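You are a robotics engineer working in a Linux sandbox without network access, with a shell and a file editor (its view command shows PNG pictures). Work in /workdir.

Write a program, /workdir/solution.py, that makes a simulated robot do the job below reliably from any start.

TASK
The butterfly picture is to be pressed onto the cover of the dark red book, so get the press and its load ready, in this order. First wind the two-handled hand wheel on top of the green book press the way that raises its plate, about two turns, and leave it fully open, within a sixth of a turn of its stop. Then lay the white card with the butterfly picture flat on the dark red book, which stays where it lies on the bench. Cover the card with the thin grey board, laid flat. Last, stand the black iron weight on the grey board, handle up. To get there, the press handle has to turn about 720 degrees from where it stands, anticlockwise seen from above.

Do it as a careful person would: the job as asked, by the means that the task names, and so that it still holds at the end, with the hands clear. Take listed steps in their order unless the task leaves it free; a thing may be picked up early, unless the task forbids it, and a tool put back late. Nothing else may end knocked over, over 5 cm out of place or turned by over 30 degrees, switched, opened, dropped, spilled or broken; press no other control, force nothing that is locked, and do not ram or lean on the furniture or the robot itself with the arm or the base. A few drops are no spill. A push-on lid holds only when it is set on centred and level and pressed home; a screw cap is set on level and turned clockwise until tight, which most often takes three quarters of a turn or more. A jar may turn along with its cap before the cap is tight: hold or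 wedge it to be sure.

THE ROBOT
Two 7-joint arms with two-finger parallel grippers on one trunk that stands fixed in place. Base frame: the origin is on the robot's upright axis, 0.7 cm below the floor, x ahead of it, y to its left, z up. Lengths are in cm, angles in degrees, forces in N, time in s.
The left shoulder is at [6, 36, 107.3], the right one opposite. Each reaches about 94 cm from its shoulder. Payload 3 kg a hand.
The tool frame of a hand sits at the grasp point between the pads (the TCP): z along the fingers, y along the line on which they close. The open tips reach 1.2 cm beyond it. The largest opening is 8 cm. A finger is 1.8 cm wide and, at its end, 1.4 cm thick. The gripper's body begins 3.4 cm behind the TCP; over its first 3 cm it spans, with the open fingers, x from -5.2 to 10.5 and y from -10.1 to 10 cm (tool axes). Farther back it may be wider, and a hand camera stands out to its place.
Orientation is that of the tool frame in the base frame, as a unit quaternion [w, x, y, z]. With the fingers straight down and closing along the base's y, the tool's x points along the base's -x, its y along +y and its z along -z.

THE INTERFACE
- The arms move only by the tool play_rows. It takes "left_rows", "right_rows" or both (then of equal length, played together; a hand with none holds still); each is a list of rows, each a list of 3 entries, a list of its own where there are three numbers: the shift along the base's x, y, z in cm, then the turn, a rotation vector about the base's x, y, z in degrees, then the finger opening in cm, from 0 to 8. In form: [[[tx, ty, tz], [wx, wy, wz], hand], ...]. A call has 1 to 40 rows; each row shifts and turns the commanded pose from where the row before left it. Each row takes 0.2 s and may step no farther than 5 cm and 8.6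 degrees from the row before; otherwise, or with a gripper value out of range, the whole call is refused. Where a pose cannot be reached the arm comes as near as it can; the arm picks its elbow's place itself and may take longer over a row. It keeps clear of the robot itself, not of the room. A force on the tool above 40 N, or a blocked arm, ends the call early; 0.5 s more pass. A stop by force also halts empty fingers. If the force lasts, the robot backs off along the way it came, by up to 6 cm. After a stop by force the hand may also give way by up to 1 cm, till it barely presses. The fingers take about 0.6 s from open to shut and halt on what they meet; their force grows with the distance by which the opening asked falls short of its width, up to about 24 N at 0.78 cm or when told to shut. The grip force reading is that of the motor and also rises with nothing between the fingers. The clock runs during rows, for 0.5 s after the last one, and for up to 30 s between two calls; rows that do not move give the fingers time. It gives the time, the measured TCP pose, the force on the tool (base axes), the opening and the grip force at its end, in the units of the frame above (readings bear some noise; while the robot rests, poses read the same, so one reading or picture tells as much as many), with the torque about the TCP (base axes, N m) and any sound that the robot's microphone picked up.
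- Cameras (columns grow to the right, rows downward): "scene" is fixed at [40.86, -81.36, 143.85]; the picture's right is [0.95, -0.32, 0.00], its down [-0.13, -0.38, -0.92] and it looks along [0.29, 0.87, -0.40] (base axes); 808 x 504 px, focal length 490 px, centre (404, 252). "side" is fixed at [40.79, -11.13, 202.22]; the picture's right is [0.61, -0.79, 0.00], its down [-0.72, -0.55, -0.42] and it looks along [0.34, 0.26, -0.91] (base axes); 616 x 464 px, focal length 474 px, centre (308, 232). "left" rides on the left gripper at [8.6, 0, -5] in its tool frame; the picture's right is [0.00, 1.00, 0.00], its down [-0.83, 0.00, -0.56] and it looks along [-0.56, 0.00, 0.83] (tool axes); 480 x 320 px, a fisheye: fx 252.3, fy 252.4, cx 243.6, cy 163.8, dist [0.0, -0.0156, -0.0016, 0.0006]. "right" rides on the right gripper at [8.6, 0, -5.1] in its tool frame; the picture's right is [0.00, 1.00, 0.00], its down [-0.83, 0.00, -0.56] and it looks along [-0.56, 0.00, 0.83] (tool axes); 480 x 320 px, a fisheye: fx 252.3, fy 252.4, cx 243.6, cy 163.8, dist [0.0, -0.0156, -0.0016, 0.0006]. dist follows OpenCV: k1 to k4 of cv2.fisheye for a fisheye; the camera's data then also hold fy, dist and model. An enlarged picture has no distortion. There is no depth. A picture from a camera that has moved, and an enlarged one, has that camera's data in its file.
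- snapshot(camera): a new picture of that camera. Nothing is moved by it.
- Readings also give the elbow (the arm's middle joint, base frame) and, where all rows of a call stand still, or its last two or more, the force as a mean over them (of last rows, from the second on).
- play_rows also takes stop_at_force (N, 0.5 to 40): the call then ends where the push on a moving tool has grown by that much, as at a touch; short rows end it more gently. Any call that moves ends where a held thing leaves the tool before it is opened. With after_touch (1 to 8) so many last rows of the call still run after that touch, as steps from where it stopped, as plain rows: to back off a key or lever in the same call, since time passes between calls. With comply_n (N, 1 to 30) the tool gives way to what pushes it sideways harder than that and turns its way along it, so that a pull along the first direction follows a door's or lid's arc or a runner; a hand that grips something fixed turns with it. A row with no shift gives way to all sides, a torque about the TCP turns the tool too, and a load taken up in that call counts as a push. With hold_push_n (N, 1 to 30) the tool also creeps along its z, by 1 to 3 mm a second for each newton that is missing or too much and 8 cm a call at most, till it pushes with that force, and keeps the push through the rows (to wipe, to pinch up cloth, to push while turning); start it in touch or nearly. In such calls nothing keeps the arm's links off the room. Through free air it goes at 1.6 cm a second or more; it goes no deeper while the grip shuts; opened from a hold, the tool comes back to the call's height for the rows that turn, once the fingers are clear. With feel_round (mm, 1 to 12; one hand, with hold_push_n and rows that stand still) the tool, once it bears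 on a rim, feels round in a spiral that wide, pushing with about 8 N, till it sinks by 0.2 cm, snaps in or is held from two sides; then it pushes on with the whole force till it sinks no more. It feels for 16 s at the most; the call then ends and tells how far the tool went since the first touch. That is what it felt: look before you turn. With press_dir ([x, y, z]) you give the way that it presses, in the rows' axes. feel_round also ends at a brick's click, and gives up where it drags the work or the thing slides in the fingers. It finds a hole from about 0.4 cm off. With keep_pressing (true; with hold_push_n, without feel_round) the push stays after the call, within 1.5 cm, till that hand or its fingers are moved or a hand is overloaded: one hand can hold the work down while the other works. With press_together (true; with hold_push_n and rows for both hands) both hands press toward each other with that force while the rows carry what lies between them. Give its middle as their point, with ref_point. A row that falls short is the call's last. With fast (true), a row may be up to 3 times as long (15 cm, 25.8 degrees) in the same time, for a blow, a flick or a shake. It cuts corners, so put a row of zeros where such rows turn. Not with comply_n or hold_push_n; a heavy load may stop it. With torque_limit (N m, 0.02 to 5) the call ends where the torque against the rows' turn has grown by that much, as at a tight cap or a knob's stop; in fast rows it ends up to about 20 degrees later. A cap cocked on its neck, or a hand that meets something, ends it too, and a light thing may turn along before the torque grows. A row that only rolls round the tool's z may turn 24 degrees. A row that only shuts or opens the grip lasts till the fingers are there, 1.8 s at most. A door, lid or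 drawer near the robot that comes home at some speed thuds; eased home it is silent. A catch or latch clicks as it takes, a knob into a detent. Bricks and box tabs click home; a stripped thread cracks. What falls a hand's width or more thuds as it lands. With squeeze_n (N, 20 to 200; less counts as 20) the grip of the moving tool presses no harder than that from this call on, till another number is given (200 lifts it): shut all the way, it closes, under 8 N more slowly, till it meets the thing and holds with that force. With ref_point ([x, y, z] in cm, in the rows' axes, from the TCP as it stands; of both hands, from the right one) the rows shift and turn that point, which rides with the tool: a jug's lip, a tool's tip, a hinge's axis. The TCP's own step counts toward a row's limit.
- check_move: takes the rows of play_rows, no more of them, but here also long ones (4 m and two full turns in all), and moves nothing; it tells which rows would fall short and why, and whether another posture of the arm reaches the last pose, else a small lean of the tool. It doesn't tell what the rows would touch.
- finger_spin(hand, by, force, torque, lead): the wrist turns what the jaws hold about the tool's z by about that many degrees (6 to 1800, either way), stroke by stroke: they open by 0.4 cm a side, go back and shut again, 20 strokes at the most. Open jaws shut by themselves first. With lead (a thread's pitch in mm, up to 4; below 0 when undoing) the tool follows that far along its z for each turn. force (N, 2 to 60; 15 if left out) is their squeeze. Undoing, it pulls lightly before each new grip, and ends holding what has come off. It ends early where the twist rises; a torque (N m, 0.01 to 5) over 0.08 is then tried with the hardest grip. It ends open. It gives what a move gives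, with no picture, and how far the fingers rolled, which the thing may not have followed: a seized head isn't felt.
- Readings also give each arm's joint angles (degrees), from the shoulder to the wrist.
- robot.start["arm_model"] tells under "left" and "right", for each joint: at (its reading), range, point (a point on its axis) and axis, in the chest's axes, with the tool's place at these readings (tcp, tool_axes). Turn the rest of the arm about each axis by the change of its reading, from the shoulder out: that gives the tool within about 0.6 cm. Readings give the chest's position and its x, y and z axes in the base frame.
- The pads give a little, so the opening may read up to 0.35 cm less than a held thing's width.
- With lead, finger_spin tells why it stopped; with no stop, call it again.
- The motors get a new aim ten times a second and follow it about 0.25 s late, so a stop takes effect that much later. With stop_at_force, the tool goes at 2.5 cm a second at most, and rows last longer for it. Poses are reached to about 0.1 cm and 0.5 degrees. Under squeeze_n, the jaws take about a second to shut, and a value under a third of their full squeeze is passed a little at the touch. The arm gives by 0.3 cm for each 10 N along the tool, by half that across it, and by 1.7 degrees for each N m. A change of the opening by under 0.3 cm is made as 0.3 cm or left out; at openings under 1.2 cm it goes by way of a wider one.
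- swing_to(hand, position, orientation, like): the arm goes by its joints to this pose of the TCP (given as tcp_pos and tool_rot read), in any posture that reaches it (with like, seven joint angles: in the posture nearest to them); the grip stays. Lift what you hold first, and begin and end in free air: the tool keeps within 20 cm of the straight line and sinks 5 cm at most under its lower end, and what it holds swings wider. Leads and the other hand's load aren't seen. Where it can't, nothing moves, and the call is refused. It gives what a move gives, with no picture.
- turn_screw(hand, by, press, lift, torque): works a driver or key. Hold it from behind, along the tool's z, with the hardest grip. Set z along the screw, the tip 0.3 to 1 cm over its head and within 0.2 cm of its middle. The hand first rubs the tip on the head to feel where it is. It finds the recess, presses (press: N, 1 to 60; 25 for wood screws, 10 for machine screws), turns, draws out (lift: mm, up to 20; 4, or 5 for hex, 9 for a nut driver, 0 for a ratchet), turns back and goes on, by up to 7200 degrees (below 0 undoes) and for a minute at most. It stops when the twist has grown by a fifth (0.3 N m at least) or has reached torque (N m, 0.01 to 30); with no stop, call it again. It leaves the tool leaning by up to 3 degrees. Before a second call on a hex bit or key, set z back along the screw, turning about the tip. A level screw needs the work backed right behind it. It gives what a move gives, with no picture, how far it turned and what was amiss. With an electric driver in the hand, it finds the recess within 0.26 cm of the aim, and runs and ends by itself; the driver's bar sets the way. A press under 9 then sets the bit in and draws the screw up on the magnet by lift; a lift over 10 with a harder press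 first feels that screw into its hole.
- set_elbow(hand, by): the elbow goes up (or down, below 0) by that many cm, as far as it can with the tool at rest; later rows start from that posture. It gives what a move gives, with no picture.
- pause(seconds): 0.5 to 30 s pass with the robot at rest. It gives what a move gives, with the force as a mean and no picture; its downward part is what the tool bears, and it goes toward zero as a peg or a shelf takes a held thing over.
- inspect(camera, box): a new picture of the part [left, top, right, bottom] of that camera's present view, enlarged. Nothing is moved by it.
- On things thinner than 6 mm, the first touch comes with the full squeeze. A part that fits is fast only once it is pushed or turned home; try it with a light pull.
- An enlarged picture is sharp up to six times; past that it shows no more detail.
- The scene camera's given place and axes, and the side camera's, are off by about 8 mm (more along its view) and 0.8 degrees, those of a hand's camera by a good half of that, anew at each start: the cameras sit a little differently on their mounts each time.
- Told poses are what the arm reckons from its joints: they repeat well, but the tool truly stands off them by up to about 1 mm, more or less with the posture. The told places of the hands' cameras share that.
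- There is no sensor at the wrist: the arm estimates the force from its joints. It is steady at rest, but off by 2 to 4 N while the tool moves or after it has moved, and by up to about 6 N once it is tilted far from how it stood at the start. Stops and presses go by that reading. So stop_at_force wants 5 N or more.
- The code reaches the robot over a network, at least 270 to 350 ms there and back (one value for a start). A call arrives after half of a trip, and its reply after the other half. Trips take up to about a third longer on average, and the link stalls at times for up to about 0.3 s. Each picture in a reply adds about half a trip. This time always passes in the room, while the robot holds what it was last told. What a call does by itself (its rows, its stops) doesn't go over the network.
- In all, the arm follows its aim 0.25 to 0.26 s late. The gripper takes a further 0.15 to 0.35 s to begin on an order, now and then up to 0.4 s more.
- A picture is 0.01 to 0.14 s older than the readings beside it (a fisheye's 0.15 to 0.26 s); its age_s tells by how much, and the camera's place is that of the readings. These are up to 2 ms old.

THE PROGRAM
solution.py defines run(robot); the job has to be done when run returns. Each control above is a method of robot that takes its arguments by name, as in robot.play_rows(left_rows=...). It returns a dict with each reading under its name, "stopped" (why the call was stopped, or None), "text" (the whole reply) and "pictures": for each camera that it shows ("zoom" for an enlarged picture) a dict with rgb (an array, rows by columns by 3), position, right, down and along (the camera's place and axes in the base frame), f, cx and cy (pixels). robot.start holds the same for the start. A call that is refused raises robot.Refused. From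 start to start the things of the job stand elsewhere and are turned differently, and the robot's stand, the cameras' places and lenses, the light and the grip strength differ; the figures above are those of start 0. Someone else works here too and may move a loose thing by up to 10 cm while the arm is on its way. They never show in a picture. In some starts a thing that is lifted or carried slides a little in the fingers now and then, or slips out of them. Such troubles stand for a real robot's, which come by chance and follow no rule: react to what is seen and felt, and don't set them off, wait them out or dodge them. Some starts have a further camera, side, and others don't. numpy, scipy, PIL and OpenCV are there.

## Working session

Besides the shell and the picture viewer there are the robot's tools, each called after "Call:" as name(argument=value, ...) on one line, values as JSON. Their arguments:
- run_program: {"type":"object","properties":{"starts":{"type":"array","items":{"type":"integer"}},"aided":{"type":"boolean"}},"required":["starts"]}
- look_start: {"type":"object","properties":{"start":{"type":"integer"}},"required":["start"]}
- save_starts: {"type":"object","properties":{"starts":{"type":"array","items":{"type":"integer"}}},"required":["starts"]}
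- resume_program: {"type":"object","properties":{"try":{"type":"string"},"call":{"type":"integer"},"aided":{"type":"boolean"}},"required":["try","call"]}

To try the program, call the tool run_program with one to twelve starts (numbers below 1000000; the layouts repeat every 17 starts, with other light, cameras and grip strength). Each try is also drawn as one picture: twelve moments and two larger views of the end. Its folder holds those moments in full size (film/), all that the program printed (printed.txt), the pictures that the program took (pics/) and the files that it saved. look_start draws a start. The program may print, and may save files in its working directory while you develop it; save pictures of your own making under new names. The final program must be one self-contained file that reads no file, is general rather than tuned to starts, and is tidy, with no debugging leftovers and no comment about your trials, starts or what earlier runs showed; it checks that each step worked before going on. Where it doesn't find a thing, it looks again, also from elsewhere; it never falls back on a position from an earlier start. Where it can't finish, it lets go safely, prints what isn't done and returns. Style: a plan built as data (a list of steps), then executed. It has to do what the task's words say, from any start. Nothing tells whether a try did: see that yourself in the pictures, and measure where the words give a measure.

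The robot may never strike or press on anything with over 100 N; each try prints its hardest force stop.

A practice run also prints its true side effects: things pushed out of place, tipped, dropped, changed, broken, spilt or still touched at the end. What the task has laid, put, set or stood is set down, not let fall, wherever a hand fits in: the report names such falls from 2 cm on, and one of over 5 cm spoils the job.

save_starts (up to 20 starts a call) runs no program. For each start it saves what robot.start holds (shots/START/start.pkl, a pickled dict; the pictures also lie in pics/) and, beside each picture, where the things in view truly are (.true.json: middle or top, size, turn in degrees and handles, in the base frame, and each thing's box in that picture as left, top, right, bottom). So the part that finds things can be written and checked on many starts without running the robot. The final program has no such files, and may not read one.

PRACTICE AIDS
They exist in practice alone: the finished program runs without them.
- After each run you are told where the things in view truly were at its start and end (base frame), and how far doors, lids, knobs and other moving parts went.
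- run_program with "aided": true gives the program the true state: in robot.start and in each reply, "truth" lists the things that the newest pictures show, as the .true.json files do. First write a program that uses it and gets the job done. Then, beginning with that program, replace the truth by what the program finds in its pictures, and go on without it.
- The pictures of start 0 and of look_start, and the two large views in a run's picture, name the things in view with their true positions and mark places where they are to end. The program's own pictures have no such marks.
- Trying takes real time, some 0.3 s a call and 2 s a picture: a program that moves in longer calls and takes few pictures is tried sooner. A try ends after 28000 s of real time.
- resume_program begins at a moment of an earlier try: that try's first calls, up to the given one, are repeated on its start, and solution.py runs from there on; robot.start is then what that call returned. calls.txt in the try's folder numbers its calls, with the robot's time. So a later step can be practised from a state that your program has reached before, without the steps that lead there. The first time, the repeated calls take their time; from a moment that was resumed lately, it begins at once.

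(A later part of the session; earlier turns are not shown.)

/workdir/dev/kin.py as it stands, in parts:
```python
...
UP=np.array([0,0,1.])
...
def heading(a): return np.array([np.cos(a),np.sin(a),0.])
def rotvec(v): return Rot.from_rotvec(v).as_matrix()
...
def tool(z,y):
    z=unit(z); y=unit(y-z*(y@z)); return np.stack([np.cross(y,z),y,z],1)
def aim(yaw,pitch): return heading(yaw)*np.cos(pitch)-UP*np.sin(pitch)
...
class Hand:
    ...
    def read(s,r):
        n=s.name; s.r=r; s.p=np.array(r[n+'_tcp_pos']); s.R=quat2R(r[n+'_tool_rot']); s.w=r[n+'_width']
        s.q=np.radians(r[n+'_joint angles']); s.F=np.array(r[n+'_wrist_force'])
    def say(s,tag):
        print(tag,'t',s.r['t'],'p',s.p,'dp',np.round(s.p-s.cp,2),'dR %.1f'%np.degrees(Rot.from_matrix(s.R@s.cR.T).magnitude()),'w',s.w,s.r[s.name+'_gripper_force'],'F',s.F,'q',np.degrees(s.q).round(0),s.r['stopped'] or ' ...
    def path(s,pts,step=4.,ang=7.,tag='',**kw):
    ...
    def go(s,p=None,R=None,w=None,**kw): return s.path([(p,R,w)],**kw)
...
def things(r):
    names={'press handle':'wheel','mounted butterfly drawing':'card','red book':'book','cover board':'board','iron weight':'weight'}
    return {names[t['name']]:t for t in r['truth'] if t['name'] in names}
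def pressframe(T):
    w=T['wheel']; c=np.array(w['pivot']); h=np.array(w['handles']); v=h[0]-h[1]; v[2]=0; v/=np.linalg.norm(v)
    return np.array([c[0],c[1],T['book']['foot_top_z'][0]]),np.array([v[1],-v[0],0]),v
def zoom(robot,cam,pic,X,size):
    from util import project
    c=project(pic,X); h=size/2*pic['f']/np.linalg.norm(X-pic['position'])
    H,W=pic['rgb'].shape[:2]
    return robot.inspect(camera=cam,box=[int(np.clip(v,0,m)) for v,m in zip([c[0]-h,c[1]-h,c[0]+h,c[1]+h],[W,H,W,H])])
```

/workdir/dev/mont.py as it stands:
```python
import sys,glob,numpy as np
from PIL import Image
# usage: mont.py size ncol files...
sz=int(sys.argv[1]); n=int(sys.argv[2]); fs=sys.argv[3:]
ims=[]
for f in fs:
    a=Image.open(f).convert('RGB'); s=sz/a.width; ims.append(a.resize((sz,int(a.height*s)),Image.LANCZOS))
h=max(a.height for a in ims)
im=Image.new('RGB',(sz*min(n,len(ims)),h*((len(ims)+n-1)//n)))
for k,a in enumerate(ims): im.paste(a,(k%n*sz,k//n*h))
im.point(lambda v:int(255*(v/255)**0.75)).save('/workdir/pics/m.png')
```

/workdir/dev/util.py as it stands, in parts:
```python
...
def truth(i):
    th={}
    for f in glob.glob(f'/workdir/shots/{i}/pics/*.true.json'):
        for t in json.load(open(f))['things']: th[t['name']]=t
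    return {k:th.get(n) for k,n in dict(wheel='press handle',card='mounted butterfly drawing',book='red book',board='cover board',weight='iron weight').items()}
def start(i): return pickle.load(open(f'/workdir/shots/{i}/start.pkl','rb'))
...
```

```bash
cd /workdir/dev; cat > a.py <<'E'
from util import *
for i in [17, 18, 19, 20, 21, 22, 24, 25, 100, 1001, 20002, 300003, 999999, 54321, 777, 4242]:
    T=truth(i); s=start(i); o,u,v=pressframe(T)
    f=lambda p:np.round([(np.array(p)-o)@u,(np.array(p)-o)@v],1)
    ang=np.degrees(np.arctan2(u[1],u[0]))
    print(i,i%17,'ang %.1f'%ang,'L',f([6,36,0]),*[f"{k} {f(T[k]['centre'])}" for k in ('card','book','board','weight')], 'z %.1f'%o[2],T['wheel']['now'],len(s['pictures']),s['pictures']['left']['f'],s['pictures']['scene']['position'])
E
python3 a.py
cd ..; cat > solution.py <<'E'
import sys, pickle; sys.path.insert(0,'/workdir/dev')
from kin import *
rad=np.radians
def run(robot):
    S=robot.start; L=Hand(robot,'left',S['arm_model']); T=things(S); o,u,v=pressframe(T); sc=S['pictures']['scene']
    a0=np.arctan2(u[1],u[0]); card=np.array(T['card']['centre']); card[2]=o[2]+0.15
    def look(X,size=22):
        t=things(zoom(robot,'scene',sc,X,size)).get('card'); print('   card',t and (t['centre'],t['yaw'],t['tilt'],t['foot_top_z'])); return t
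    R=tool(aim(a0,rad(80)),v)
    P=card+u*2+UP*1.2
    L.go(P+UP*12,R,w=6,tag='above')
    L.go(P+UP*1.5,tag='near')
    L.go(P-UP*1.0,stop_at_force=6,step=0.25,tag='touch')
    L.read(robot.pause(seconds=0.5)); L.say('rest')
    look(card); robot.snapshot(camera='left')
    d=((card-o)@u-5.25)+25+3.3
    L.go(L.cp-u*d,step=0.5,tag='drag')
    t=look(card)
    L.go(L.cp+UP*8,tag='up')
    t=look(card)
    c=np.array(t['centre']); c[2]=o[2]+0.08; ya=rad(t['yaw']-90); n=heading(ya)
    far=c+n*5.25; near=c-n*5.25
    th=rad(45); R=tool(aim(ya,th),aim(ya,th-np.pi/2))
    print(R.round(2))
    def pose(edge,gap,depth=1.4): return edge+R[:,1]*gap/2-R[:,2]*(1.2-depth)
    P=pose(near-UP*0.6,4.0)
    L.go(P+UP*14-n*4,tag='back')
    L.go(P+UP*8-n*4,R,w=4,tag='turn')
    L.go(P-n*3,tag='low'); look(near,18)
    L.go(P,step=1,tag='in'); look(near,14)
    for al in (0,10,20,30,40,45):
        a=rad(al); gap=max(0.8,min(4,1.4*np.tan(th-a)+1.2))
        L.go(pose(far-aim(ya,a)*10.5,gap),w=gap,step=0.7,tag='lift%d'%al); look(near+UP*3,18)
    L.go(w=0,tag='shut'); look(near+UP*3,18)
    L.go(L.cp+UP*6,tag='up'); look(near+UP*8,22)
E
```

```text
17 0 ang -0.2 L [-77.    9.7] card [-19.   -7.4] book [ -7.9 -28.3] board [-16.1 -47.9] weight [ -2.1 -50.8] z 82.7 720.0 4 252.3 [ 20.37 -72.83 145.12]
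18 1 ang -6.0 L [-77.6  12.3] card [-18.3 -11.5] book [ -8.  -29.2] board [-15.7 -52.3] weight [ 12.7 -36.2] z 82.5 720.0 4 252.3 [ 58.1  -94.93 126.03]
19 2 ang -5.7 L [-84.9  12.1] card [-18.9  -8.8] book [-10.9 -31.2] board [-13.8 -47.9] weight [  4.7 -42.7] z 81.0 720.0 4 252.3 [ 17.45 -70.29 140.6 ]
20 3 ang -6.4 L [-83.1  13.6] card [-18.9  -8. ] book [ -7.9 -29.1] board [-15.1 -50.6] weight [ -0.  -43.1] z 82.6 720.0 4 252.3 [ 57.75 -94.82 137.09]
21 4 ang -4.5 L [-81.7   9. ] card [-19.   -8.5] book [ -7.9 -29.5] board [ -9.3 -48.5] weight [  5.3 -50.6] z 81.4 720.0 4 252.3 [  42.8  -115.11  159.25]
22 5 ang -5.1 L [-78.   12.7] card [-20.    0.5] book [ -8.  -29.7] board [-20.5 -48.1] weight [ -5.8 -52.8] z 81.5 720.0 4 252.3 [ 25.76 -89.07 132.93]
24 7 ang 45.2 L [-57.2  -2.6] card [-19.   -8.6] book [ -8.1 -29.6] board [ -2.7 -50.2] weight [ 10.2 -32.8] z 82.4 720.0 4 252.3 [ 86.36 -29.81 145.21]
25 8 ang 51.9 L [-53.7  -1.9] card [-20.7 -11. ] book [ -2.8 -29.6] board [-17.8 -50. ] weight [  5.8 -44. ] z 82.9 720.0 4 252.3 [103.37 -63.6  132.59]
100 15 ang -4.5 L [-79.5  10.4] card [-19.   -8.9] book [ -8.  -29.9] board [-13.9 -44.7] weight [  6.3 -46.9] z 82.7 720.0 4 252.3 [ 11.9  -68.25 137.4 ]
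1001 15 ang -4.5 L [-79.5  10.4] card [-19.   -8.9] book [ -8.  -29.9] board [-13.9 -44.7] weight [  6.3 -46.9] z 82.7 720.0 4 252.3 [ -4.77 -97.85 151.13]
20002 10 ang -3.8 L [-78.   12.1] card [-19.   -8.5] book [  0.9 -33.2] board [-17.6 -51.1] weight [  0.4 -53. ] z 81.8 720.0 4 252.3 [ 12.42 -74.79 128.12]
300003 4 ang -4.2 L [-81.7   9.2] card [-19.   -8.5] book [ -8.  -29.5] board [ -9.4 -48.5] weight [  5.1 -50.8] z 81.4 720.0 4 252.3 [ 57.07 -87.71 137.56]
999999 8 ang 51.9 L [-53.7  -1.9] card [-20.7 -11. ] book [ -2.8 -29.6] board [-17.8 -50. ] weight [  5.8 -44. ] z 82.9 720.0 4 252.3 [136.5  -35.97 132.65]
54321 6 ang 5.5 L [-70.5  10.3] card [-19.   -9.3] book [-12.7 -30.3] board [ -9.5 -48.5] weight [  3.6 -51.1] z 82.9 720.0 4 252.3 [ 28.83 -71.77 142.65]
777 12 ang -5.5 L [-82.8  12.8] card [-19.8 -12. ] book [ -7.9 -30.4] board [-12.  -48.8] weight [  7.3 -48.5] z 82.7 720.0 4 252.3 [ 41.87 -86.87 143.33]
4242 9 ang 0.6 L [-73.6  10.9] card [-19.   -8.1] book [-11.8 -33.3] board [-14.  -47.1] weight [ 13.8 -35.6] z 82.7 720.0 4 252.3 [  5.24 -54.74 133.62]
```

Call:
run_program(starts=[3], aided=true)

```text
start 3: the program ran to its end; ended at 41 s after 32 calls; force stops 1, the hardest at 44 N; side effects: none; picture: runs/005_start3/film.png
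truly, at the start (base frame, cm): press handle middle [87.1, 13.3, 109.9], turned to 720.0 degrees (shut 0.0, open 2340.0); mounted butterfly drawing middle [67.4, 7.4, 82.7], turned 84.0 degrees; red book middle [76.0, -14.7, 84.3], turned 84.0 degrees; cover board middle [66.5, -35.3, 82.7], turned 86.0 degrees; iron weight middle [82.3, -29.5, 86.4], turned -34.0 degrees
truly, at the end (base frame, cm): press handle middle [87.1, 13.3, 109.9], turned to 720.0 degrees (shut 0.0, open 2340.0); mounted butterfly drawing middle [67.2, 7.4, 82.7], turned 84.0 degrees; red book middle [76.0, -14.7, 84.3], turned 84.0 degrees; cover board middle [66.5, -35.3, 82.7], turned 86.0 degrees; iron weight middle [82.3, -29.5, 86.4], turned -34.0 degrees; press platen middle [87.1, 13.3, 90.9], slid to 2.0 (shut 0.0, open 6.5); left bench drawer middle [76.2, 2.6, 70.1], slid to 4.87 (shut 0.0, open 32.0)
truly, parts that move: press handle turns from 0 (shut) to 2340 (open) degrees: 720 at the start, 720 to 720 on the way, 720 at the end; press platen slides from 0 (shut) to 65 (open) mm: 20 at the start, 20 to 20 on the way, 20 at the end; left bench drawer slides from 0 (shut) to 320 (open) mm: 48.7 at the start, 48.7 to 48.7 on the way, 48.7 at the end
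114.   11.   40.]  
low t 21.0 p [60.5   8.15 83.35] dp [-0.04  0.05 -0.  ] dR 0.3 w 4.0 0.0 F [ 1.4 -1.6  1.3] q [  30.   30.   -5.  117. -129.   15.   56.]  
   card ([67.2, 7.4, 82.7], 84.0, 0, [82.6, 82.7])
in t 22.9 p [62.15  7.92 83.4 ] dp [-1.38  0.13  0.05] dR 2.0 w 4.28 7.5 F [-29.5   6.3  10.6] q [  32.   32.   -9.  113. -124.   10.   51.]  
   card ([67.2, 7.4, 82.7], 84.0, 0, [82.6, 82.7])
lift0 t 25.1 p [61.68  7.96 82.98] dp [-1.35  0.12 -0.48] dR 2.0 w 3.07 12.2 F [-28.8   4.7  -0.9] q [  32.   32.   -8.  114. -125.   11.   52.]  
   card ([67.2, 7.4, 82.7], 84.0, 0, [82.6, 82.7])
lift10 t 27.5 p [61.58  7.96 83.81] dp [-1.46  0.12 -1.32] dR 2.4 w 2.76 17.1 F [-26.2   1.2 -17.8] q [  32.   31.   -9.  115. -122.   10.   50.]  
   card ([67.2, 7.4, 82.7], 84.0, 0, [82.6, 82.7])
lift20 t 29.3 p [61.5   7.94 84.28] dp [-1.9   0.14 -2.5 ] dR 2.8 w 2.54 0.5 F [-1.9 -3.5  0.9] q [  33.   30.   -9.  115. -120.   10.   47.] stopped in row 3 (left hand): the force on the tool passed its limit at 44 N (the readings are from after the stop); the commanded pose is now the measured one ['stops so far: 1, the hardest at 44 N', 'stopped in row 3 (left hand): the force on the tool passed its limit at 44 N (the readings are from after the stop); the commanded pose is now the measured one']
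   card ([67.2, 7.4, 82.7], 84.0, 0, [82.6, 82.7])
lift30 t 32.5 p [64.11  7.69 88.27] dp [ 0.04 -0.04 -0.08] dR 0.1 w 1.52 0.0 F [ 1.7 -1.4  2.4] q [  34.   28.  -14.  114. -106.    6.   32.]  ['stops so far: 1, the hardest at 44 N']
   card ([67.2, 7.4, 82.7], 84.0, 0, [82.6, 82.7])
lift40 t 34.9 p [65.08  7.59 89.69] dp [ 0.05 -0.04 -0.07] dR 0.2 w 1.21 0.0 F [ 1.6 -2.1  3. ] q [ 34.  28. -15. 113. -98.   5.  24.]  ['stops so far: 1, the hardest at 44 N']
   card ([67.2, 7.4, 82.7], 84.0, 0, [82.6, 82.7])
lift45 t 36.5 p [65.67  7.66 90.3 ] dp [ 0.07  0.09 -0.09] dR 0.2 w 1.21 0.1 F [ 2.1 -2.   2.2] q [ 34.  27. -15. 113. -95.   5.  21.]  ['stops so far: 1, the hardest at 44 N']
   card ([67.2, 7.4, 82.7], 84.0, 0, [82.6, 82.7])
shut t 38.5 p [65.66  7.63 90.31] dp [ 0.06  0.06 -0.08] dR 0.2 w 0.0 20.8 F [ 2.3 -2.1  2.1] q [ 34.  27. -15. 113. -95.   5.  21.]  ['stops so far: 1, the hardest at 44 N']
   card ([67.2, 7.4, 82.7], 84.0, 0, [82.6, 82.7])
up t 40.2 p [65.59  7.52 96.35] dp [-0.01 -0.05 -0.04] dR 0.3 w 0.0 20.9 F [ 1.9 -2.   1.8] q [ 32.  19. -11. 119. -76.   7.  -1.]  ['stops so far: 1, the hardest at 44 N']
   card ([67.2, 7.4, 82.7], 84.0, 0, [82.6, 82.7])
```

```bash
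cd /workdir; head -16 runs/005_start3/printed.txt | cut -c1-330;  python3 dev/mont.py 520 3 $(ls runs/005_start3/pics/*.png | tail -n +5 | sed -n '1,6p')
```

```text
above t 3.3 p [69.4   7.17 96.01] dp [ 0.01 -0.01  0.06] dR 0.1 w 5.89 0.0 F [-0.4 -1.   0.2] q [ 23.  28.   2. 100.  -6.  44.  22.]  
near t 4.7 p [69.4   7.13 85.47] dp [ 0.01 -0.05  0.02] dR 0.1 w 5.89 0.0 F [ 0.6 -0.8  1.3] q [ 24.  37.   1. 101.  -7.  33.  24.]  
touch t 7.2 p [69.38  7.15 84.12] dp [-0.01 -0.03  1.17] dR 0.1 w 5.89 0.1 F [ 0.6 -1.6  0.8] q [ 24.  39.   1. 100.  -7.  32.  24.] stopped in row 8 (left hand): the force on the tool changed by as much as was asked; the commanded pose now lies on the row's line, as far along as the tool got ["stopped in row 8 (left hand): the 
rest t 8.5 p [69.38  7.15 84.12] dp [0. 0. 0.] dR 0.0 w 5.89 0.1 F [ 0.5 -1.6  0.9] q [ 24.  39.   1. 100.  -7.  32.  24.]  
   card ([67.4, 7.3, 82.7], 84.0, 0, [82.6, 82.7])
drag t 12.1 p [65.22  7.64 84.13] dp [-0.06  0.03  0.01] dR 0.1 w 5.89 0.0 F [1.4 0.1 0.9] q [ 25.  33.   1. 110.  -8.  27.  26.]  
   card ([67.2, 7.4, 82.7], 84.0, 0, [82.6, 82.7])
up t 13.8 p [65.19  7.61 92.13] dp [-0.09  0.    0.01] dR 0.2 w 5.89 0.0 F [ 0.4 -1.6  0.5] q [ 24.  25.   2. 111.  -7.  36.  25.]  
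   card ([67.2, 7.4, 82.7], 84.0, 0, [82.6, 82.7])
[[ 0.1   0.7   0.7 ]
 [ 0.99 -0.07 -0.07]
 [ 0.    0.71 -0.71]]
back t 15.5 p [59.48  8.27 97.34] dp [-0.07  0.07 -0.01] dR 0.2 w 5.89 0.1 F [ 0.7 -0.3  0.3] q [ 26.  12.   2. 121.  -7.  38.  27.]  
turn t 19.6 p [59.53  8.29 91.35] dp [-0.02  0.09 -0.  ] dR 0.3 w 4.0 0.0 F [ 0.7 -2.6  1.3] q [  35.   18.  -11.  124. -114.   11.   40.]  
low t 21.0 p [60.5   8.15 83.35] dp [-0.04  0.05 -0.  ] dR 0.3 w 4.0 0.0 F [ 1.4 -1.6  1.3] q [  30.   30.   -5.  117. -129.   15.   56.]  
   card ([67.2, 7.4, 82.7], 84.0, 0, [82.6, 82.7])
```

View /workdir/pics/m.png

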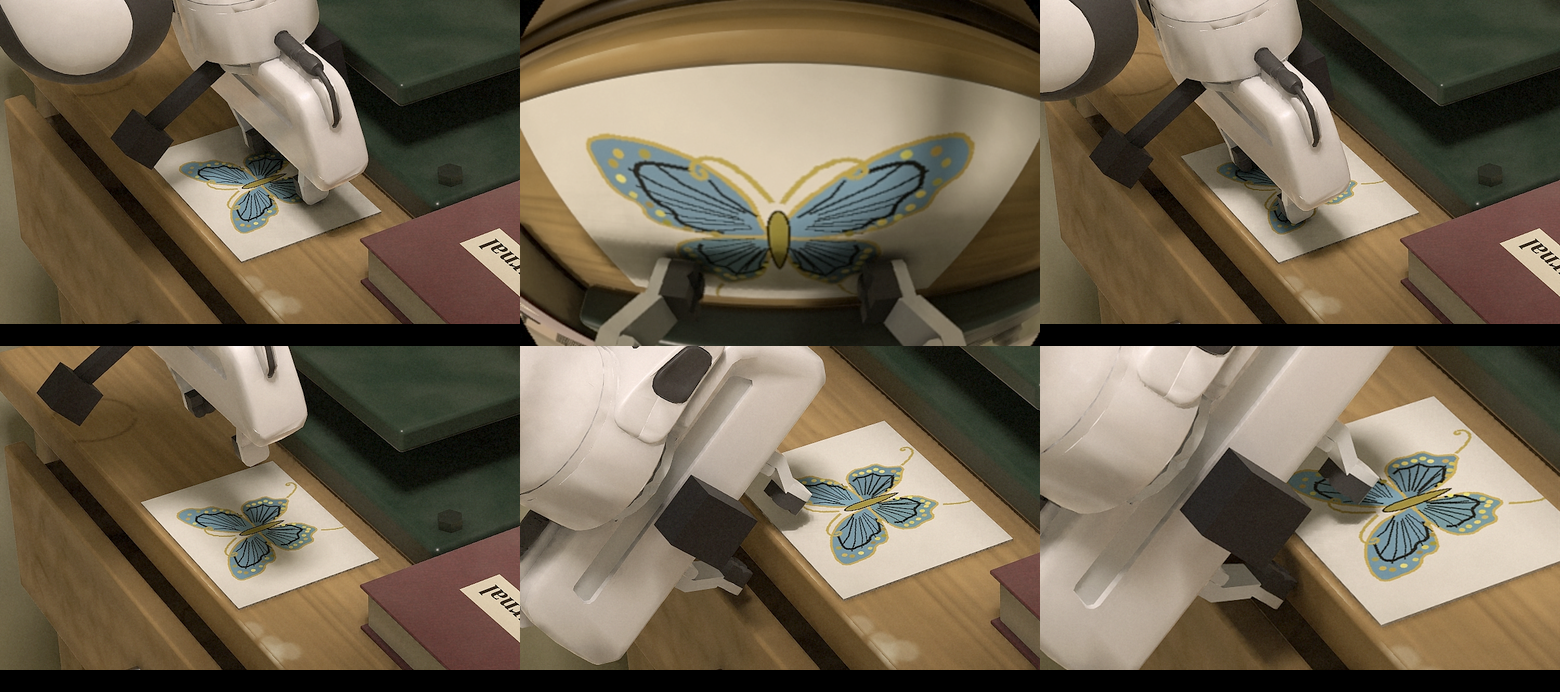

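```bash
cd /workdir; sed -i "s/s.r\['stopped'\] or '',/(s.r['stopped'] or '')[:90],/; s/('left','right','chest','t:')/('left','right','chest','t:','stop')/" dev/kin.py
python3 - <<'E'
s=open('solution.py').read()
s=s.replace("L.go(L.cp-u*d,step=0.5,tag='drag')","L.path([(None,None,None)]*4,hold_push_n=6,press_dir=[0,0,-1],tag='press');L.go(L.cp-u*d,step=0.5,tag='drag',hold_push_n=6,press_dir=[0,0,-1])")
s=s.replace("    c=np.array(t['centre']); c[2]","    if (np.array(t['centre'])-o)@u>-22: return\n    c=np.array(t['centre']); c[2]")
s=s.replace("look(card); robot.snapshot(camera='left')","")
s+='''    book=np.array(T['book']['centre']); book[2]+=1.7+0.08
    far=book+n*5.25; print('goal',book)
    th=rad(50); R=tool(aim(ya,th),aim(ya,th-np.pi/2))
    P=pose(far-aim(ya,th)*10.5,0.15)
    L.go(P+UP*4,R,tag='over'); look(book+UP*4)
    L.go(P+UP*0.1,step=1,tag='down'); look(book+UP*4)
    L.go(w=1.3,tag='loose'); look(book+UP*4)
    for al in (40,30,20,12):
        a=rad(al); gap=max(1.3,min(4,1.4*np.tan(th-a)+1.5))
        L.go(pose(far-aim(ya,a)*10.5,gap),w=gap,step=0.7,tag='lower%d'%al); look(book+UP*2-n*4,18)
    for k in range(3):
        L.go(L.cp-n*0.7,step=0.3,tag='out'); look(book+UP*2-n*4,18)
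    L.go(L.cp+UP*8,tag='up'); look(book)
'''
open('solution.py','w').write(s)
E
```

```text
(no output)
```

Call:
run_program(starts=[3], aided=true)

```text
start 3: the program ran to its end; ended at 62 s after 53 calls; force stops 0; side effects: butterfly drawing was dropped, not set down; picture: runs/006_start3/film.png
truly, at the start (base frame, cm): press handle middle [87.1, 13.3, 109.9], turned to 720.0 degrees (shut 0.0, open 2340.0); mounted butterfly drawing middle [67.4, 7.4, 82.7], turned 84.0 degrees; red book middle [76.0, -14.7, 84.3], turned 84.0 degrees; cover board middle [66.5, -35.3, 82.7], turned 86.0 degrees; iron weight middle [82.3, -29.5, 86.4], turned -34.0 degrees
truly, at the end (base frame, cm): press handle middle [87.1, 13.3, 109.9], turned to 720.0 degrees (shut 0.0, open 2340.0); mounted butterfly drawing middle [78.7, -10.5, 86.1], turned 99.0 degrees; red book middle [76.0, -14.7, 84.3], turned 84.0 degrees; cover board middle [66.5, -35.3, 82.7], turned 86.0 degrees; iron weight middle [82.3, -29.5, 86.4], turned -34.0 degrees; left bench drawer middle [76.2, 2.6, 70.1], slid to 4.87 (shut 0.0, open 32.0); press platen middle [87.1, 13.3, 90.9], slid to 2.0 (shut 0.0, open 6.5); pen pot middle [101.8, -36.6, 87.5], turned 84.0 degrees; endpaper middle [72.5, -55.6, 82.6], its own corners [[85.7, -68.1, 82.6], [88.7, -47.3, 82.6], [59.4, -43.1, 82.6], [56.3, -63.8, 82.6]], 100% lying open
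truly, parts that move: press handle turns from 0 (shut) to 2340 (open) degrees: 720 at the start, 720 to 720 on the way, 720 at the end; press platen slides from 0 (shut) to 65 (open) mm: 20 at the start, 20 to 20 on the way, 20 at the end; left bench drawer slides from 0 (shut) to 320 (open) mm: 48.7 at the start, 48.7 to 48.7 on the way, 48.7 at the end
 32.   22.   -9.  119. -114.   11.   39.]  
   card ([66.5, 7.5, 86.0], 84.0, 40, [82.6, 89.4])
up t 38.6 p [61.83  8.02 96.03] dp [-0.17  0.05 -0.36] dR 0.5 w 0.06 27.8 F [ 1.  -1.   0.7] q [ 33.  15. -11. 123. -97.  10.  21.]  
   card ([66.2, 7.6, 91.7], 84.0, 45, [88.0, 95.5])
goal [ 76.   -14.7   86.08]
over t 41.4 p [ 73.97 -13.69  97.62] dp [-0.72  0.87 -0.4 ] dR 0.4 w 0.0 21.5 F [ 0.8 -3.   2. ] q [ 32.  47.   7.  73. -49.  33. -25.] stopped in row 7 (left hand): the held thing left the tool; the commanded pose is now the  
   card ([78.7, -10.5, 86.1], 99.0, 0, [86.0, 86.3])
down t 43.5 p [ 74.69 -14.54  94.09] dp [-0.    0.02 -0.03] dR 0.2 w 0.0 21.3 F [ 1.1 -3.1  1.3] q [ 34.  53.   6.  68. -49.  32. -24.]  
   card ([78.7, -10.5, 86.1], 99.0, 0, [86.0, 86.3])
loose t 45.2 p [ 74.68 -14.55  94.1 ] dp [-0.01  0.01 -0.02] dR 0.2 w 1.3 0.0 F [ 1.2 -2.9  1.2] q [ 34.  53.   6.  68. -49.  32. -24.]  
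   card ([78.7, -10.5, 86.1], 99.0, 0, [86.0, 86.3])
lower40 t 47.0 p [ 74.04 -14.5   93.22] dp [ 0.02 -0.01 -0.02] dR 0.3 w 1.71 0.1 F [ 2.3 -2.1  2. ] q [ 34.  52.   6.  70. -50.  31. -22.]  
   card ([78.7, -10.5, 86.1], 99.0, 0, [86.0, 86.3])
lower30 t 49.3 p [ 73.08 -14.37  91.77] dp [ 0.01  0.02 -0.05] dR 0.2 w 2.01 0.1 F [ 1.8 -1.7  1.2] q [ 35.  52.   4.  73. -52.  29. -19.]  
   card ([78.7, -10.5, 86.1], 99.0, 0, [86.0, 86.3])
lower20 t 51.4 p [ 72.38 -14.33  90.25] dp [-0.04 -0.01 -0.01] dR 0.3 w 2.29 0.0 F [ 1.3 -3.8  2.3] q [ 36.  52.   3.  74. -53.  28. -17.]  
   card ([78.7, -10.5, 86.1], 99.0, 0, [86.0, 86.3])
lower12 t 53.6 p [ 72.11 -14.22  88.92] dp [-0.01  0.07 -0.02] dR 0.2 w 2.6 0.1 F [ 1.3 -2.4  1.8] q [ 36.  53.   2.  75. -54.  27. -15.]  
   card ([78.7, -10.5, 86.1], 99.0, 0, [86.0, 86.3])
out t 55.5 p [ 71.39 -14.24  88.93] dp [-0.04 -0.02 -0.01] dR 0.3 w 2.6 0.0 F [ 0.9 -2.6  2.1] q [ 37.  52.   2.  76. -55.  26. -14.]  
   card ([78.7, -10.5, 86.1], 99.0, 0, [86.0, 86.3])
out t 57.4 p [ 70.75 -14.14  88.95] dp [0.02 0.01 0.01] dR 0.3 w 2.6 0.0 F [-0.2 -2.3  1.6] q [ 37.  50.   1.  78. -56.  26. -13.]  
   card ([78.7, -10.5, 86.1], 99.0, 0, [86.0, 86.3])
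out t 59.3 p [ 70.05 -14.1   88.97] dp [ 0.02 -0.03  0.03] dR 0.3 w 2.6 0.1 F [ 0.4 -1.7  1.4] q [ 38.  49.   1.  80. -56.  26. -11.]  
   card ([78.7, -10.5, 86.1], 99.0, 0, [86.0, 86.3])
up t 61.0 p [ 70.07 -14.13  96.86] dp [ 0.04 -0.06 -0.08] dR 0.2 w 2.6 0.1 F [ 1.8 -2.4  0. ] q [ 36.  42.   5.  82. -51.  31. -19.]  
   card ([78.7, -10.5, 86.1], 99.0, 0, [86.0, 86.3])
```

```bash
cd /workdir; sed -n 4,34p runs/006_start3/printed.txt | cut -c1-200;  python3 dev/mont.py 520 3 $(ls runs/006_start3/pics/*.png | tail -n +5 | sed -n '4,6p;8p;10p;11p')
```

```text
rest t 8.4 p [69.36  7.21 84.13] dp [0.01 0.   0.01] dR 0.1 w 5.89 0.0 F [ 0.8 -1.1  1.8] q [ 24.  39.   1. 101.  -7.  32.  24.]  
press t 9.9 p [69.37  7.2  84.11] dp [ 0.02 -0.01 -0.01] dR 0.2 w 5.89 0.2 F [-0.8 -0.1  6.8] q [ 24.  39.   1. 100.  -7.  32.  24.]  
drag t 12.6 p [65.41  7.67 84.12] dp [0.14 0.01 0.01] dR 0.4 w 5.89 0.0 F [ 2.5 -0.4  4.9] q [ 25.  34.   1. 110.  -8.  27.  26.]  
   card ([63.7, 7.8, 82.7], 84.0, 0, [82.6, 82.7])
up t 14.2 p [65.2   7.67 91.79] dp [-0.21  0.   -0.33] dR 0.2 w 5.89 0.1 F [ 0.6 -0.7  1.3] q [ 24.  25.   2. 111.  -7.  35.  25.]  
   card ([63.6, 7.8, 82.7], 84.0, 0, [82.6, 82.7])
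[[ 0.1   0.7   0.7 ]
 [ 0.99 -0.07 -0.07]
 [ 0.    0.71 -0.71]]
back t 16.1 p [55.75  8.67 96.98] dp [-0.2   0.07 -0.37] dR 0.2 w 5.89 0.0 F [-0.3 -0.3  1.7] q [ 27.   7.   3. 129.  -7.  35.  29.]  
turn t 20.2 p [55.78  8.59 91.  ] dp [-0.17 -0.01 -0.35] dR 0.1 w 4.0 0.1 F [ 1.2 -1.8  0.8] q [  32.   14.   -6.  130. -117.   15.   43.]  
low t 21.6 p [56.77  8.44 83.01] dp [-0.17 -0.06 -0.34] dR 0.1 w 4.0 0.1 F [ 1.2 -2.1  1.5] q [  29.   26.   -2.  124. -131.   19.   59.]  
   card ([63.6, 7.8, 82.7], 84.0, 0, [82.6, 82.7])
in t 23.5 p [59.71  8.18 83.01] dp [-0.22 -0.01 -0.34] dR 0.1 w 4.0 0.1 F [ 2.1 -2.5  1.5] q [  30.   29.   -5.  119. -129.   16.   57.]  
   card ([63.6, 7.8, 82.7], 84.0, 0, [82.6, 82.7])
lift0 t 25.5 p [59.21  8.26 83.11] dp [-0.22  0.02 -0.35] dR 0.4 w 2.6 0.1 F [ 2.4 -1.6  1.2] q [  31.   28.   -4.  120. -129.   17.   57.]  
   card ([63.6, 7.8, 82.7], 84.0, 0, [82.6, 82.7])
lift10 t 27.8 p [59.27  8.28 84.79] dp [-0.17  0.04 -0.34] dR 0.5 w 2.2 0.0 F [ 2.4 -2.4  1.5] q [  31.   26.   -5.  121. -127.   16.   54.]  
   card ([64.0, 7.8, 83.2], 84.0, 6, [82.6, 83.8])
lift20 t 29.7 p [59.63  8.21 86.49] dp [-0.17  0.01 -0.29] dR 0.5 w 1.89 0.0 F [ 0.8 -3.1  2.3] q [  32.   24.   -6.  121. -124.   15.   50.]  
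   card ([64.5, 7.7, 84.0], 84.0, 15, [82.6, 85.5])
lift30 t 31.6 p [60.24  8.19 87.95] dp [-0.23  0.06 -0.4 ] dR 0.5 w 1.61 0.2 F [ 0.5 -2.5  1.1] q [  32.   23.   -7.  121. -120.   13.   46.]  
   card ([65.1, 7.6, 84.8], 83.0, 24, [82.6, 87.0])
lift40 t 33.5 p [61.25  8.1  89.4 ] dp [-0.18  0.07 -0.36] dR 0.5 w 1.3 0.0 F [ 1.1 -1.9  0.9] q [  32.   23.   -8.  120. -116.   12.   42.]  
   card ([65.9, 7.6, 85.5], 84.0, 33, [82.6, 88.4])
lift45 t 35.2 p [61.81  7.99 90.02] dp [-0.19  0.02 -0.37] dR 0.5 w 1.3 0.0 F [ 0.7 -3.3  1.3] q [  32.   22.   -9.  119. -114.   11.   39.]  
   card ([66.3, 7.5, 85.8], 84.0, 37, [82.6, 89.0])
shut t 36.9 p [61.82  8.   90.03] dp [-0.18  0.03 -0.36] dR 0.5 w 0.06 27.5 F [ 1.  -3.5  1.6] q [  32.   22.   -9.  119. -114.   11.   39.]  
   card ([66.5, 7.5, 86.0], 84.0, 40, [82.6, 89.4])
up t 38.6 p [61.83  8.02 96.03] dp [-0.17  0.05 -0.36] dR 0.5 w 0.06 27.8 F [ 1.  -1.   0.7] q [ 33.  15. -11. 123. -97.  10.  21.]  
   card ([66.2, 7.6, 91.7], 84.0, 45, [88.0, 95.5])
```

View /workdir/pics/m.png

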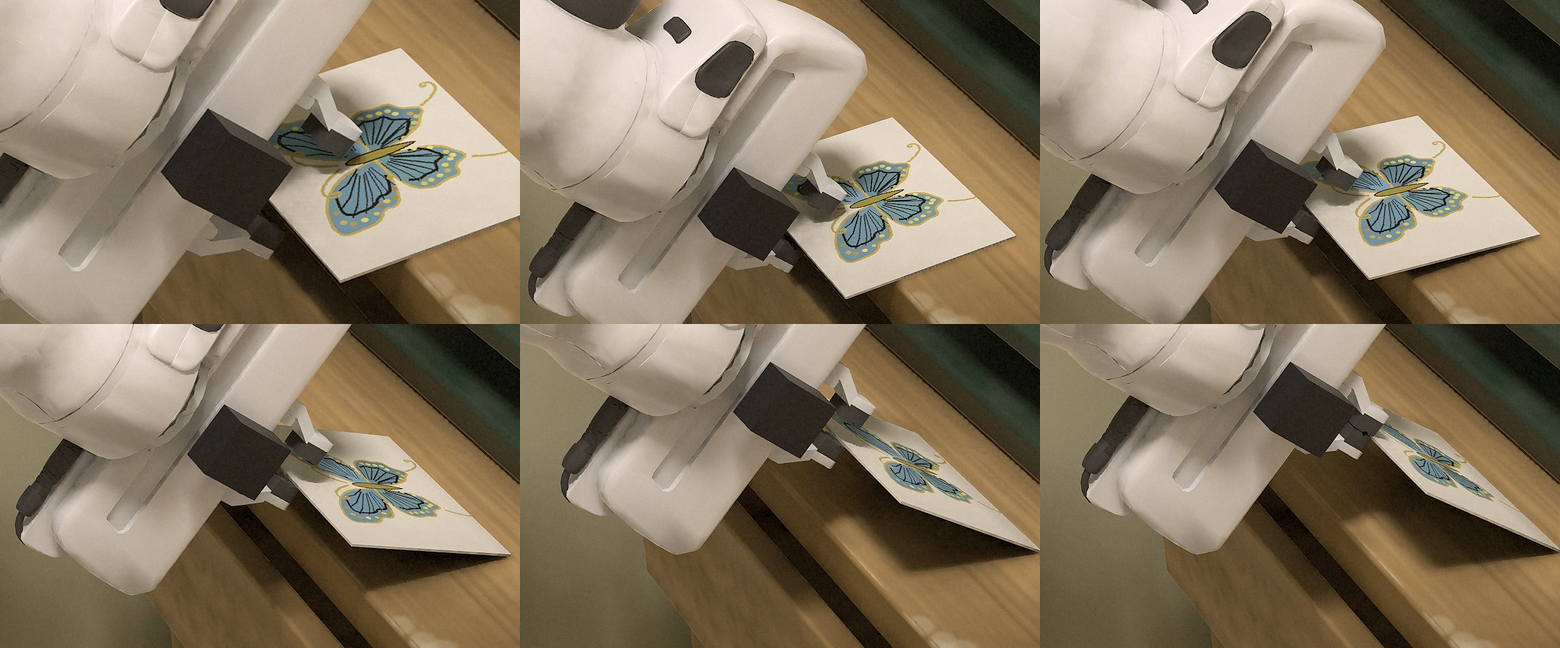

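```bash
cd /workdir; cat > solution.py <<'E'
import sys, pickle; sys.path.insert(0,'/workdir/dev')
from kin import *
rad=np.radians
def run(robot):
    S=robot.start; L=Hand(robot,'left',S['arm_model']); T=things(S); o,u,v=pressframe(T); sc=S['pictures']['scene']
    a0=np.arctan2(u[1],u[0])
    def look(X,size=22):
        t=things(zoom(robot,'scene',sc,X,size)); print('      ',*[(k,t[k]['centre'],t[k]['yaw'],t[k]['tilt']) for k in ('card','board') if k in t]); return t
    def sync(): L.cp,L.cR=L.p.copy(),L.R.copy()
    def drag(P,R,move,turn=0,push=6):
        L.go(P+UP*12,R,w=6,tag=None); sync(); L.go(P+UP*2,R,tag=None)
        L.go(P,stop_at_force=6,step=0.25,tag='touch')
        L.path([(None,None,None)]*3+[(L.cp+move,rotvec(UP*turn)@R,None)],step=0.5,ang=2,tag='drag',hold_push_n=push,press_dir=[0,0,-1])
        L.go(L.cp+UP*8,tag=None); sync()
    book=np.array(T['book']['centre']); book[2]+=1.7
    for name,half,thick,zz in (('card',5.25,0.15,0),('board',7.75,0.25,0.15)):
        c=np.array(T[name]['centre']); c[2]=o[2]+thick
        drag(c+u*2,tool(aim(a0,rad(80)),v),-u*(((c-o)@u-half)+25+3.8))
        t=look(c)[name]
        c=np.array(t['centre']); c[2]=o[2]+thick/2; ya=rad(t['yaw']-90); n=heading(ya)
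        far=c+n*half; near=c-n*half
        th=rad(30); R=tool(aim(ya,th),aim(ya,th-np.pi/2))
        def pose(edge,gap,depth=2.0): return edge+R[:,1]*gap/2-R[:,2]*(1.2-depth)
        P=pose(near-UP*0.6,4.0)
        L.go(P+UP*14-n*4,tag=None)
        L.go(P+UP*8-n*4,R,w=4,tag='turn'); sync()
        L.go(P-n*3,R,tag=None)
        L.go(P,step=1,tag='in'); look(near,14)
        for al in (0,10,20,30):
            a=rad(al); gap=max(1.3,min(4,2.0*np.tan(th-a)+1.2))
            L.go(pose(far-aim(ya,a)*half*2,gap),w=gap,step=0.7,tag='lift%d'%al); look(near+UP*3,18)
        L.go(w=0,tag='shut'); t=look(near+UP*3,18)[name]
        L.go(L.cp+UP*5,tag='up'); t=look(near+UP*8,22)[name]
        inh=(np.array(t['centre'])-L.p)@L.R; dep=1.2-(inh[2]-half); print('in hand',inh,'depth',dep)
        far=book+n*half+UP*(zz+thick/2); print('goal',book)
        P=pose(far-aim(ya,th)*half*2,0,dep)
        L.go(P+UP*1.5,R,step=2,tag='over'); look(book+UP*4)
        L.go(P,step=1,tag='down'); look(book+UP*4)
        lowest=lambda P,g:(P+R[:,2]*1.2-R[:,1]*(g/2+1.4))[2]
        for al in (26,20,15,12,10,8,6):
            a=rad(al); gap={26:1.5,20:3.5}.get(al,6); P=pose(far-aim(ya,a)*half*2,gap,dep)
            if lowest(P,gap)<book[2]+zz+0.2: break
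            L.go(P,w=gap,step=0.7,tag='lower%d'%al); look(book+UP*2-n*4,18)
        for k in range(4):
            L.go(L.cp-n*0.7,step=0.3,tag='out'); look(book+UP*2-n*4,18)
        L.go(L.cp+UP*12,tag='up'); look(book)
    for mv,turn,push in ((u*1.0,0,6),(v*1.0,0,3),(u*0,rad(8),6),(-u*1.0,0,2)):
        c=np.array(look(book)['board']['centre']); c[2]=book[2]+0.4
        drag(c,tool(aim(a0,rad(80)),v),mv,turn,push); look(book)
E
```

```text
(no output)
```

Call:
run_program(starts=[3], aided=true)

```text
start 3: the program ran to its end; ended at 149 s after 124 calls; force stops 3, the hardest at 72 N; side effects: none; picture: runs/007_start3/film.png
truly, at the start (base frame, cm): press handle middle [87.1, 13.3, 109.9], turned to 720.0 degrees (shut 0.0, open 2340.0); mounted butterfly drawing middle [67.4, 7.4, 82.7], turned 84.0 degrees; red book middle [76.0, -14.7, 84.3], turned 84.0 degrees; cover board middle [66.5, -35.3, 82.7], turned 86.0 degrees; iron weight middle [82.3, -29.5, 86.4], turned -34.0 degrees
truly, at the end (base frame, cm): press handle middle [87.1, 13.3, 109.9], turned to 720.0 degrees (shut 0.0, open 2340.0); mounted butterfly drawing middle [75.9, -14.8, 86.1], turned 84.0 degrees; red book middle [76.3, -14.8, 84.3], turned 84.0 degrees; cover board middle [67.1, -35.1, 82.7], turned 86.0 degrees; iron weight middle [82.3, -29.5, 86.4], turned -34.0 degrees; endpaper middle [72.5, -55.6, 82.6], its own corners [[85.7, -68.1, 82.6], [88.7, -47.3, 82.6], [59.4, -43.1, 82.6], [56.3, -63.8, 82.6]], 100% lying open; pen pot middle [101.8, -36.6, 87.5], turned 84.0 degrees
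truly, parts that move: press handle turns from 0 (shut) to 2340 (open) degrees: 720 at the start, 720 to 720 on the way, 720 at the end; press platen slides from 0 (shut) to 65 (open) mm: 20 at the start, 20 to 20 on the way, 20 at the end; left bench drawer slides from 0 (shut) to 320 (open) mm: 48.7 at the start, 48.7 to 48.7 on the way, 48.7 at the end; right bench drawer slides from 0 (shut) to 320 (open) mm: 33.2 at the start, 33.2 to 33.2 on the way, 33.2 at the end
 82.7], 86.0, 0)
out t 109.0 p [ 64.59 -13.57  92.17] dp [-0.12  0.34 -0.09] dR 0.6 w 6.01 0.0 F [ 2.1 -4.6  2.5] q [ 77.  48. -45.  95. -74.  12.  32.]  
       ('card', [75.9, -14.8, 86.1], 84.0, 0) ('board', [67.1, -35.1, 82.7], 86.0, 0)
out t 110.9 p [ 63.87 -13.51  92.19] dp [-0.14  0.35 -0.07] dR 0.6 w 6.01 0.0 F [ 2.4 -3.7  1.9] q [ 78.  48. -45.  96. -75.  12.  33.]  
       ('card', [75.9, -14.8, 86.1], 84.0, 0) ('board', [67.1, -35.1, 82.7], 86.0, 0)
up t 112.8 p [ 63.85 -13.53 104.19] dp [-0.16  0.33 -0.07] dR 0.6 w 6.01 0.0 F [ 1.7 -2.4  2.2] q [ 76.  32. -40.  99. -67.  19.  13.]  
       ('card', [75.9, -14.8, 86.1], 84.0, 0) ('board', [67.1, -35.1, 82.7], 86.0, 0)
       ('card', [75.9, -14.8, 86.1], 84.0, 0) ('board', [67.1, -35.1, 82.7], 86.0, 0)
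touch t 120.1 p [ 65.4  -25.1   98.82] dp [-1.7  10.   12.42] dR 45.0 w 6.01 0.2 F [ 2.2 -1.6  1. ] q [ 58.  65. -19.  36. -15.  65.  14.]  
drag t 121.9 p [ 65.99 -25.05  98.11] dp [-2.1  10.16 11.71] dR 44.9 w 6.01 0.0 F [ 1.5 -2.6  0.6] q [ 57.  70. -19.  30. -14.  68.  13.]  
       ('card', [75.9, -14.8, 86.1], 84.0, 0) ('board', [67.1, -35.1, 82.7], 86.0, 0)
       ('card', [75.9, -14.8, 86.1], 84.0, 0) ('board', [67.1, -35.1, 82.7], 86.0, 0)
touch t 128.3 p [ 65.9  -24.96  97.33] dp [-1.2  10.14 10.93] dR 45.0 w 6.01 0.0 F [ 1.4 -2.6  1.3] q [ 58.  67. -19.  35. -14.  65.  14.]  
drag t 130.2 p [ 66.02 -24.07  97.07] dp [-1.19 10.04 10.67] dR 45.0 w 6.01 0.0 F [ 1.5 -3.1  1.7] q [ 59.  63. -19.  44. -15.  60.  15.]  
       ('card', [75.9, -14.8, 86.1], 84.0, 0) ('board', [67.1, -35.1, 82.7], 86.0, 0)
       ('card', [75.9, -14.8, 86.1], 84.0, 0) ('board', [67.1, -35.1, 82.7], 86.0, 0)
touch t 137.2 p [ 65.82 -23.98 102.8 ] dp [-1.28 11.12 16.4 ] dR 44.5 w 6.01 0.1 F [ 1.5 -2.2  1.7] q [ 58.  61. -19.  40. -14.  66.  12.]  
drag t 139.0 p [ 65.8  -23.84 102.11] dp [-1.3  11.26 15.71] dR 48.0 w 6.01 0.1 F [ 1.7 -0.4  0.7] q [ 57.  67. -20.  29. -13.  73.  14.]  
       ('card', [75.9, -14.8, 86.1], 84.0, 0) ('board', [67.1, -35.1, 82.7], 86.0, 0)
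       ('card', [75.9, -14.8, 86.1], 84.0, 0) ('board', [67.1, -35.1, 82.7], 86.0, 0)
touch t 145.5 p [ 65.56 -23.8  100.99] dp [-1.54 11.3  14.59] dR 41.5 w 6.01 0.0 F [ 1.1 -3.3  2. ] q [ 58.  63. -20.  37. -14.  68.  16.]  
drag t 147.4 p [ 64.63 -23.7  101.08] dp [-1.48 11.29 14.68] dR 41.5 w 6.01 0.0 F [ 2.8 -3.   1.9] q [ 60.  58. -20.  46. -15.  65.  17.]  
       ('card', [75.9, -14.8, 86.1], 84.0, 0) ('board', [67.1, -35.1, 82.7], 86.0, 0)
```

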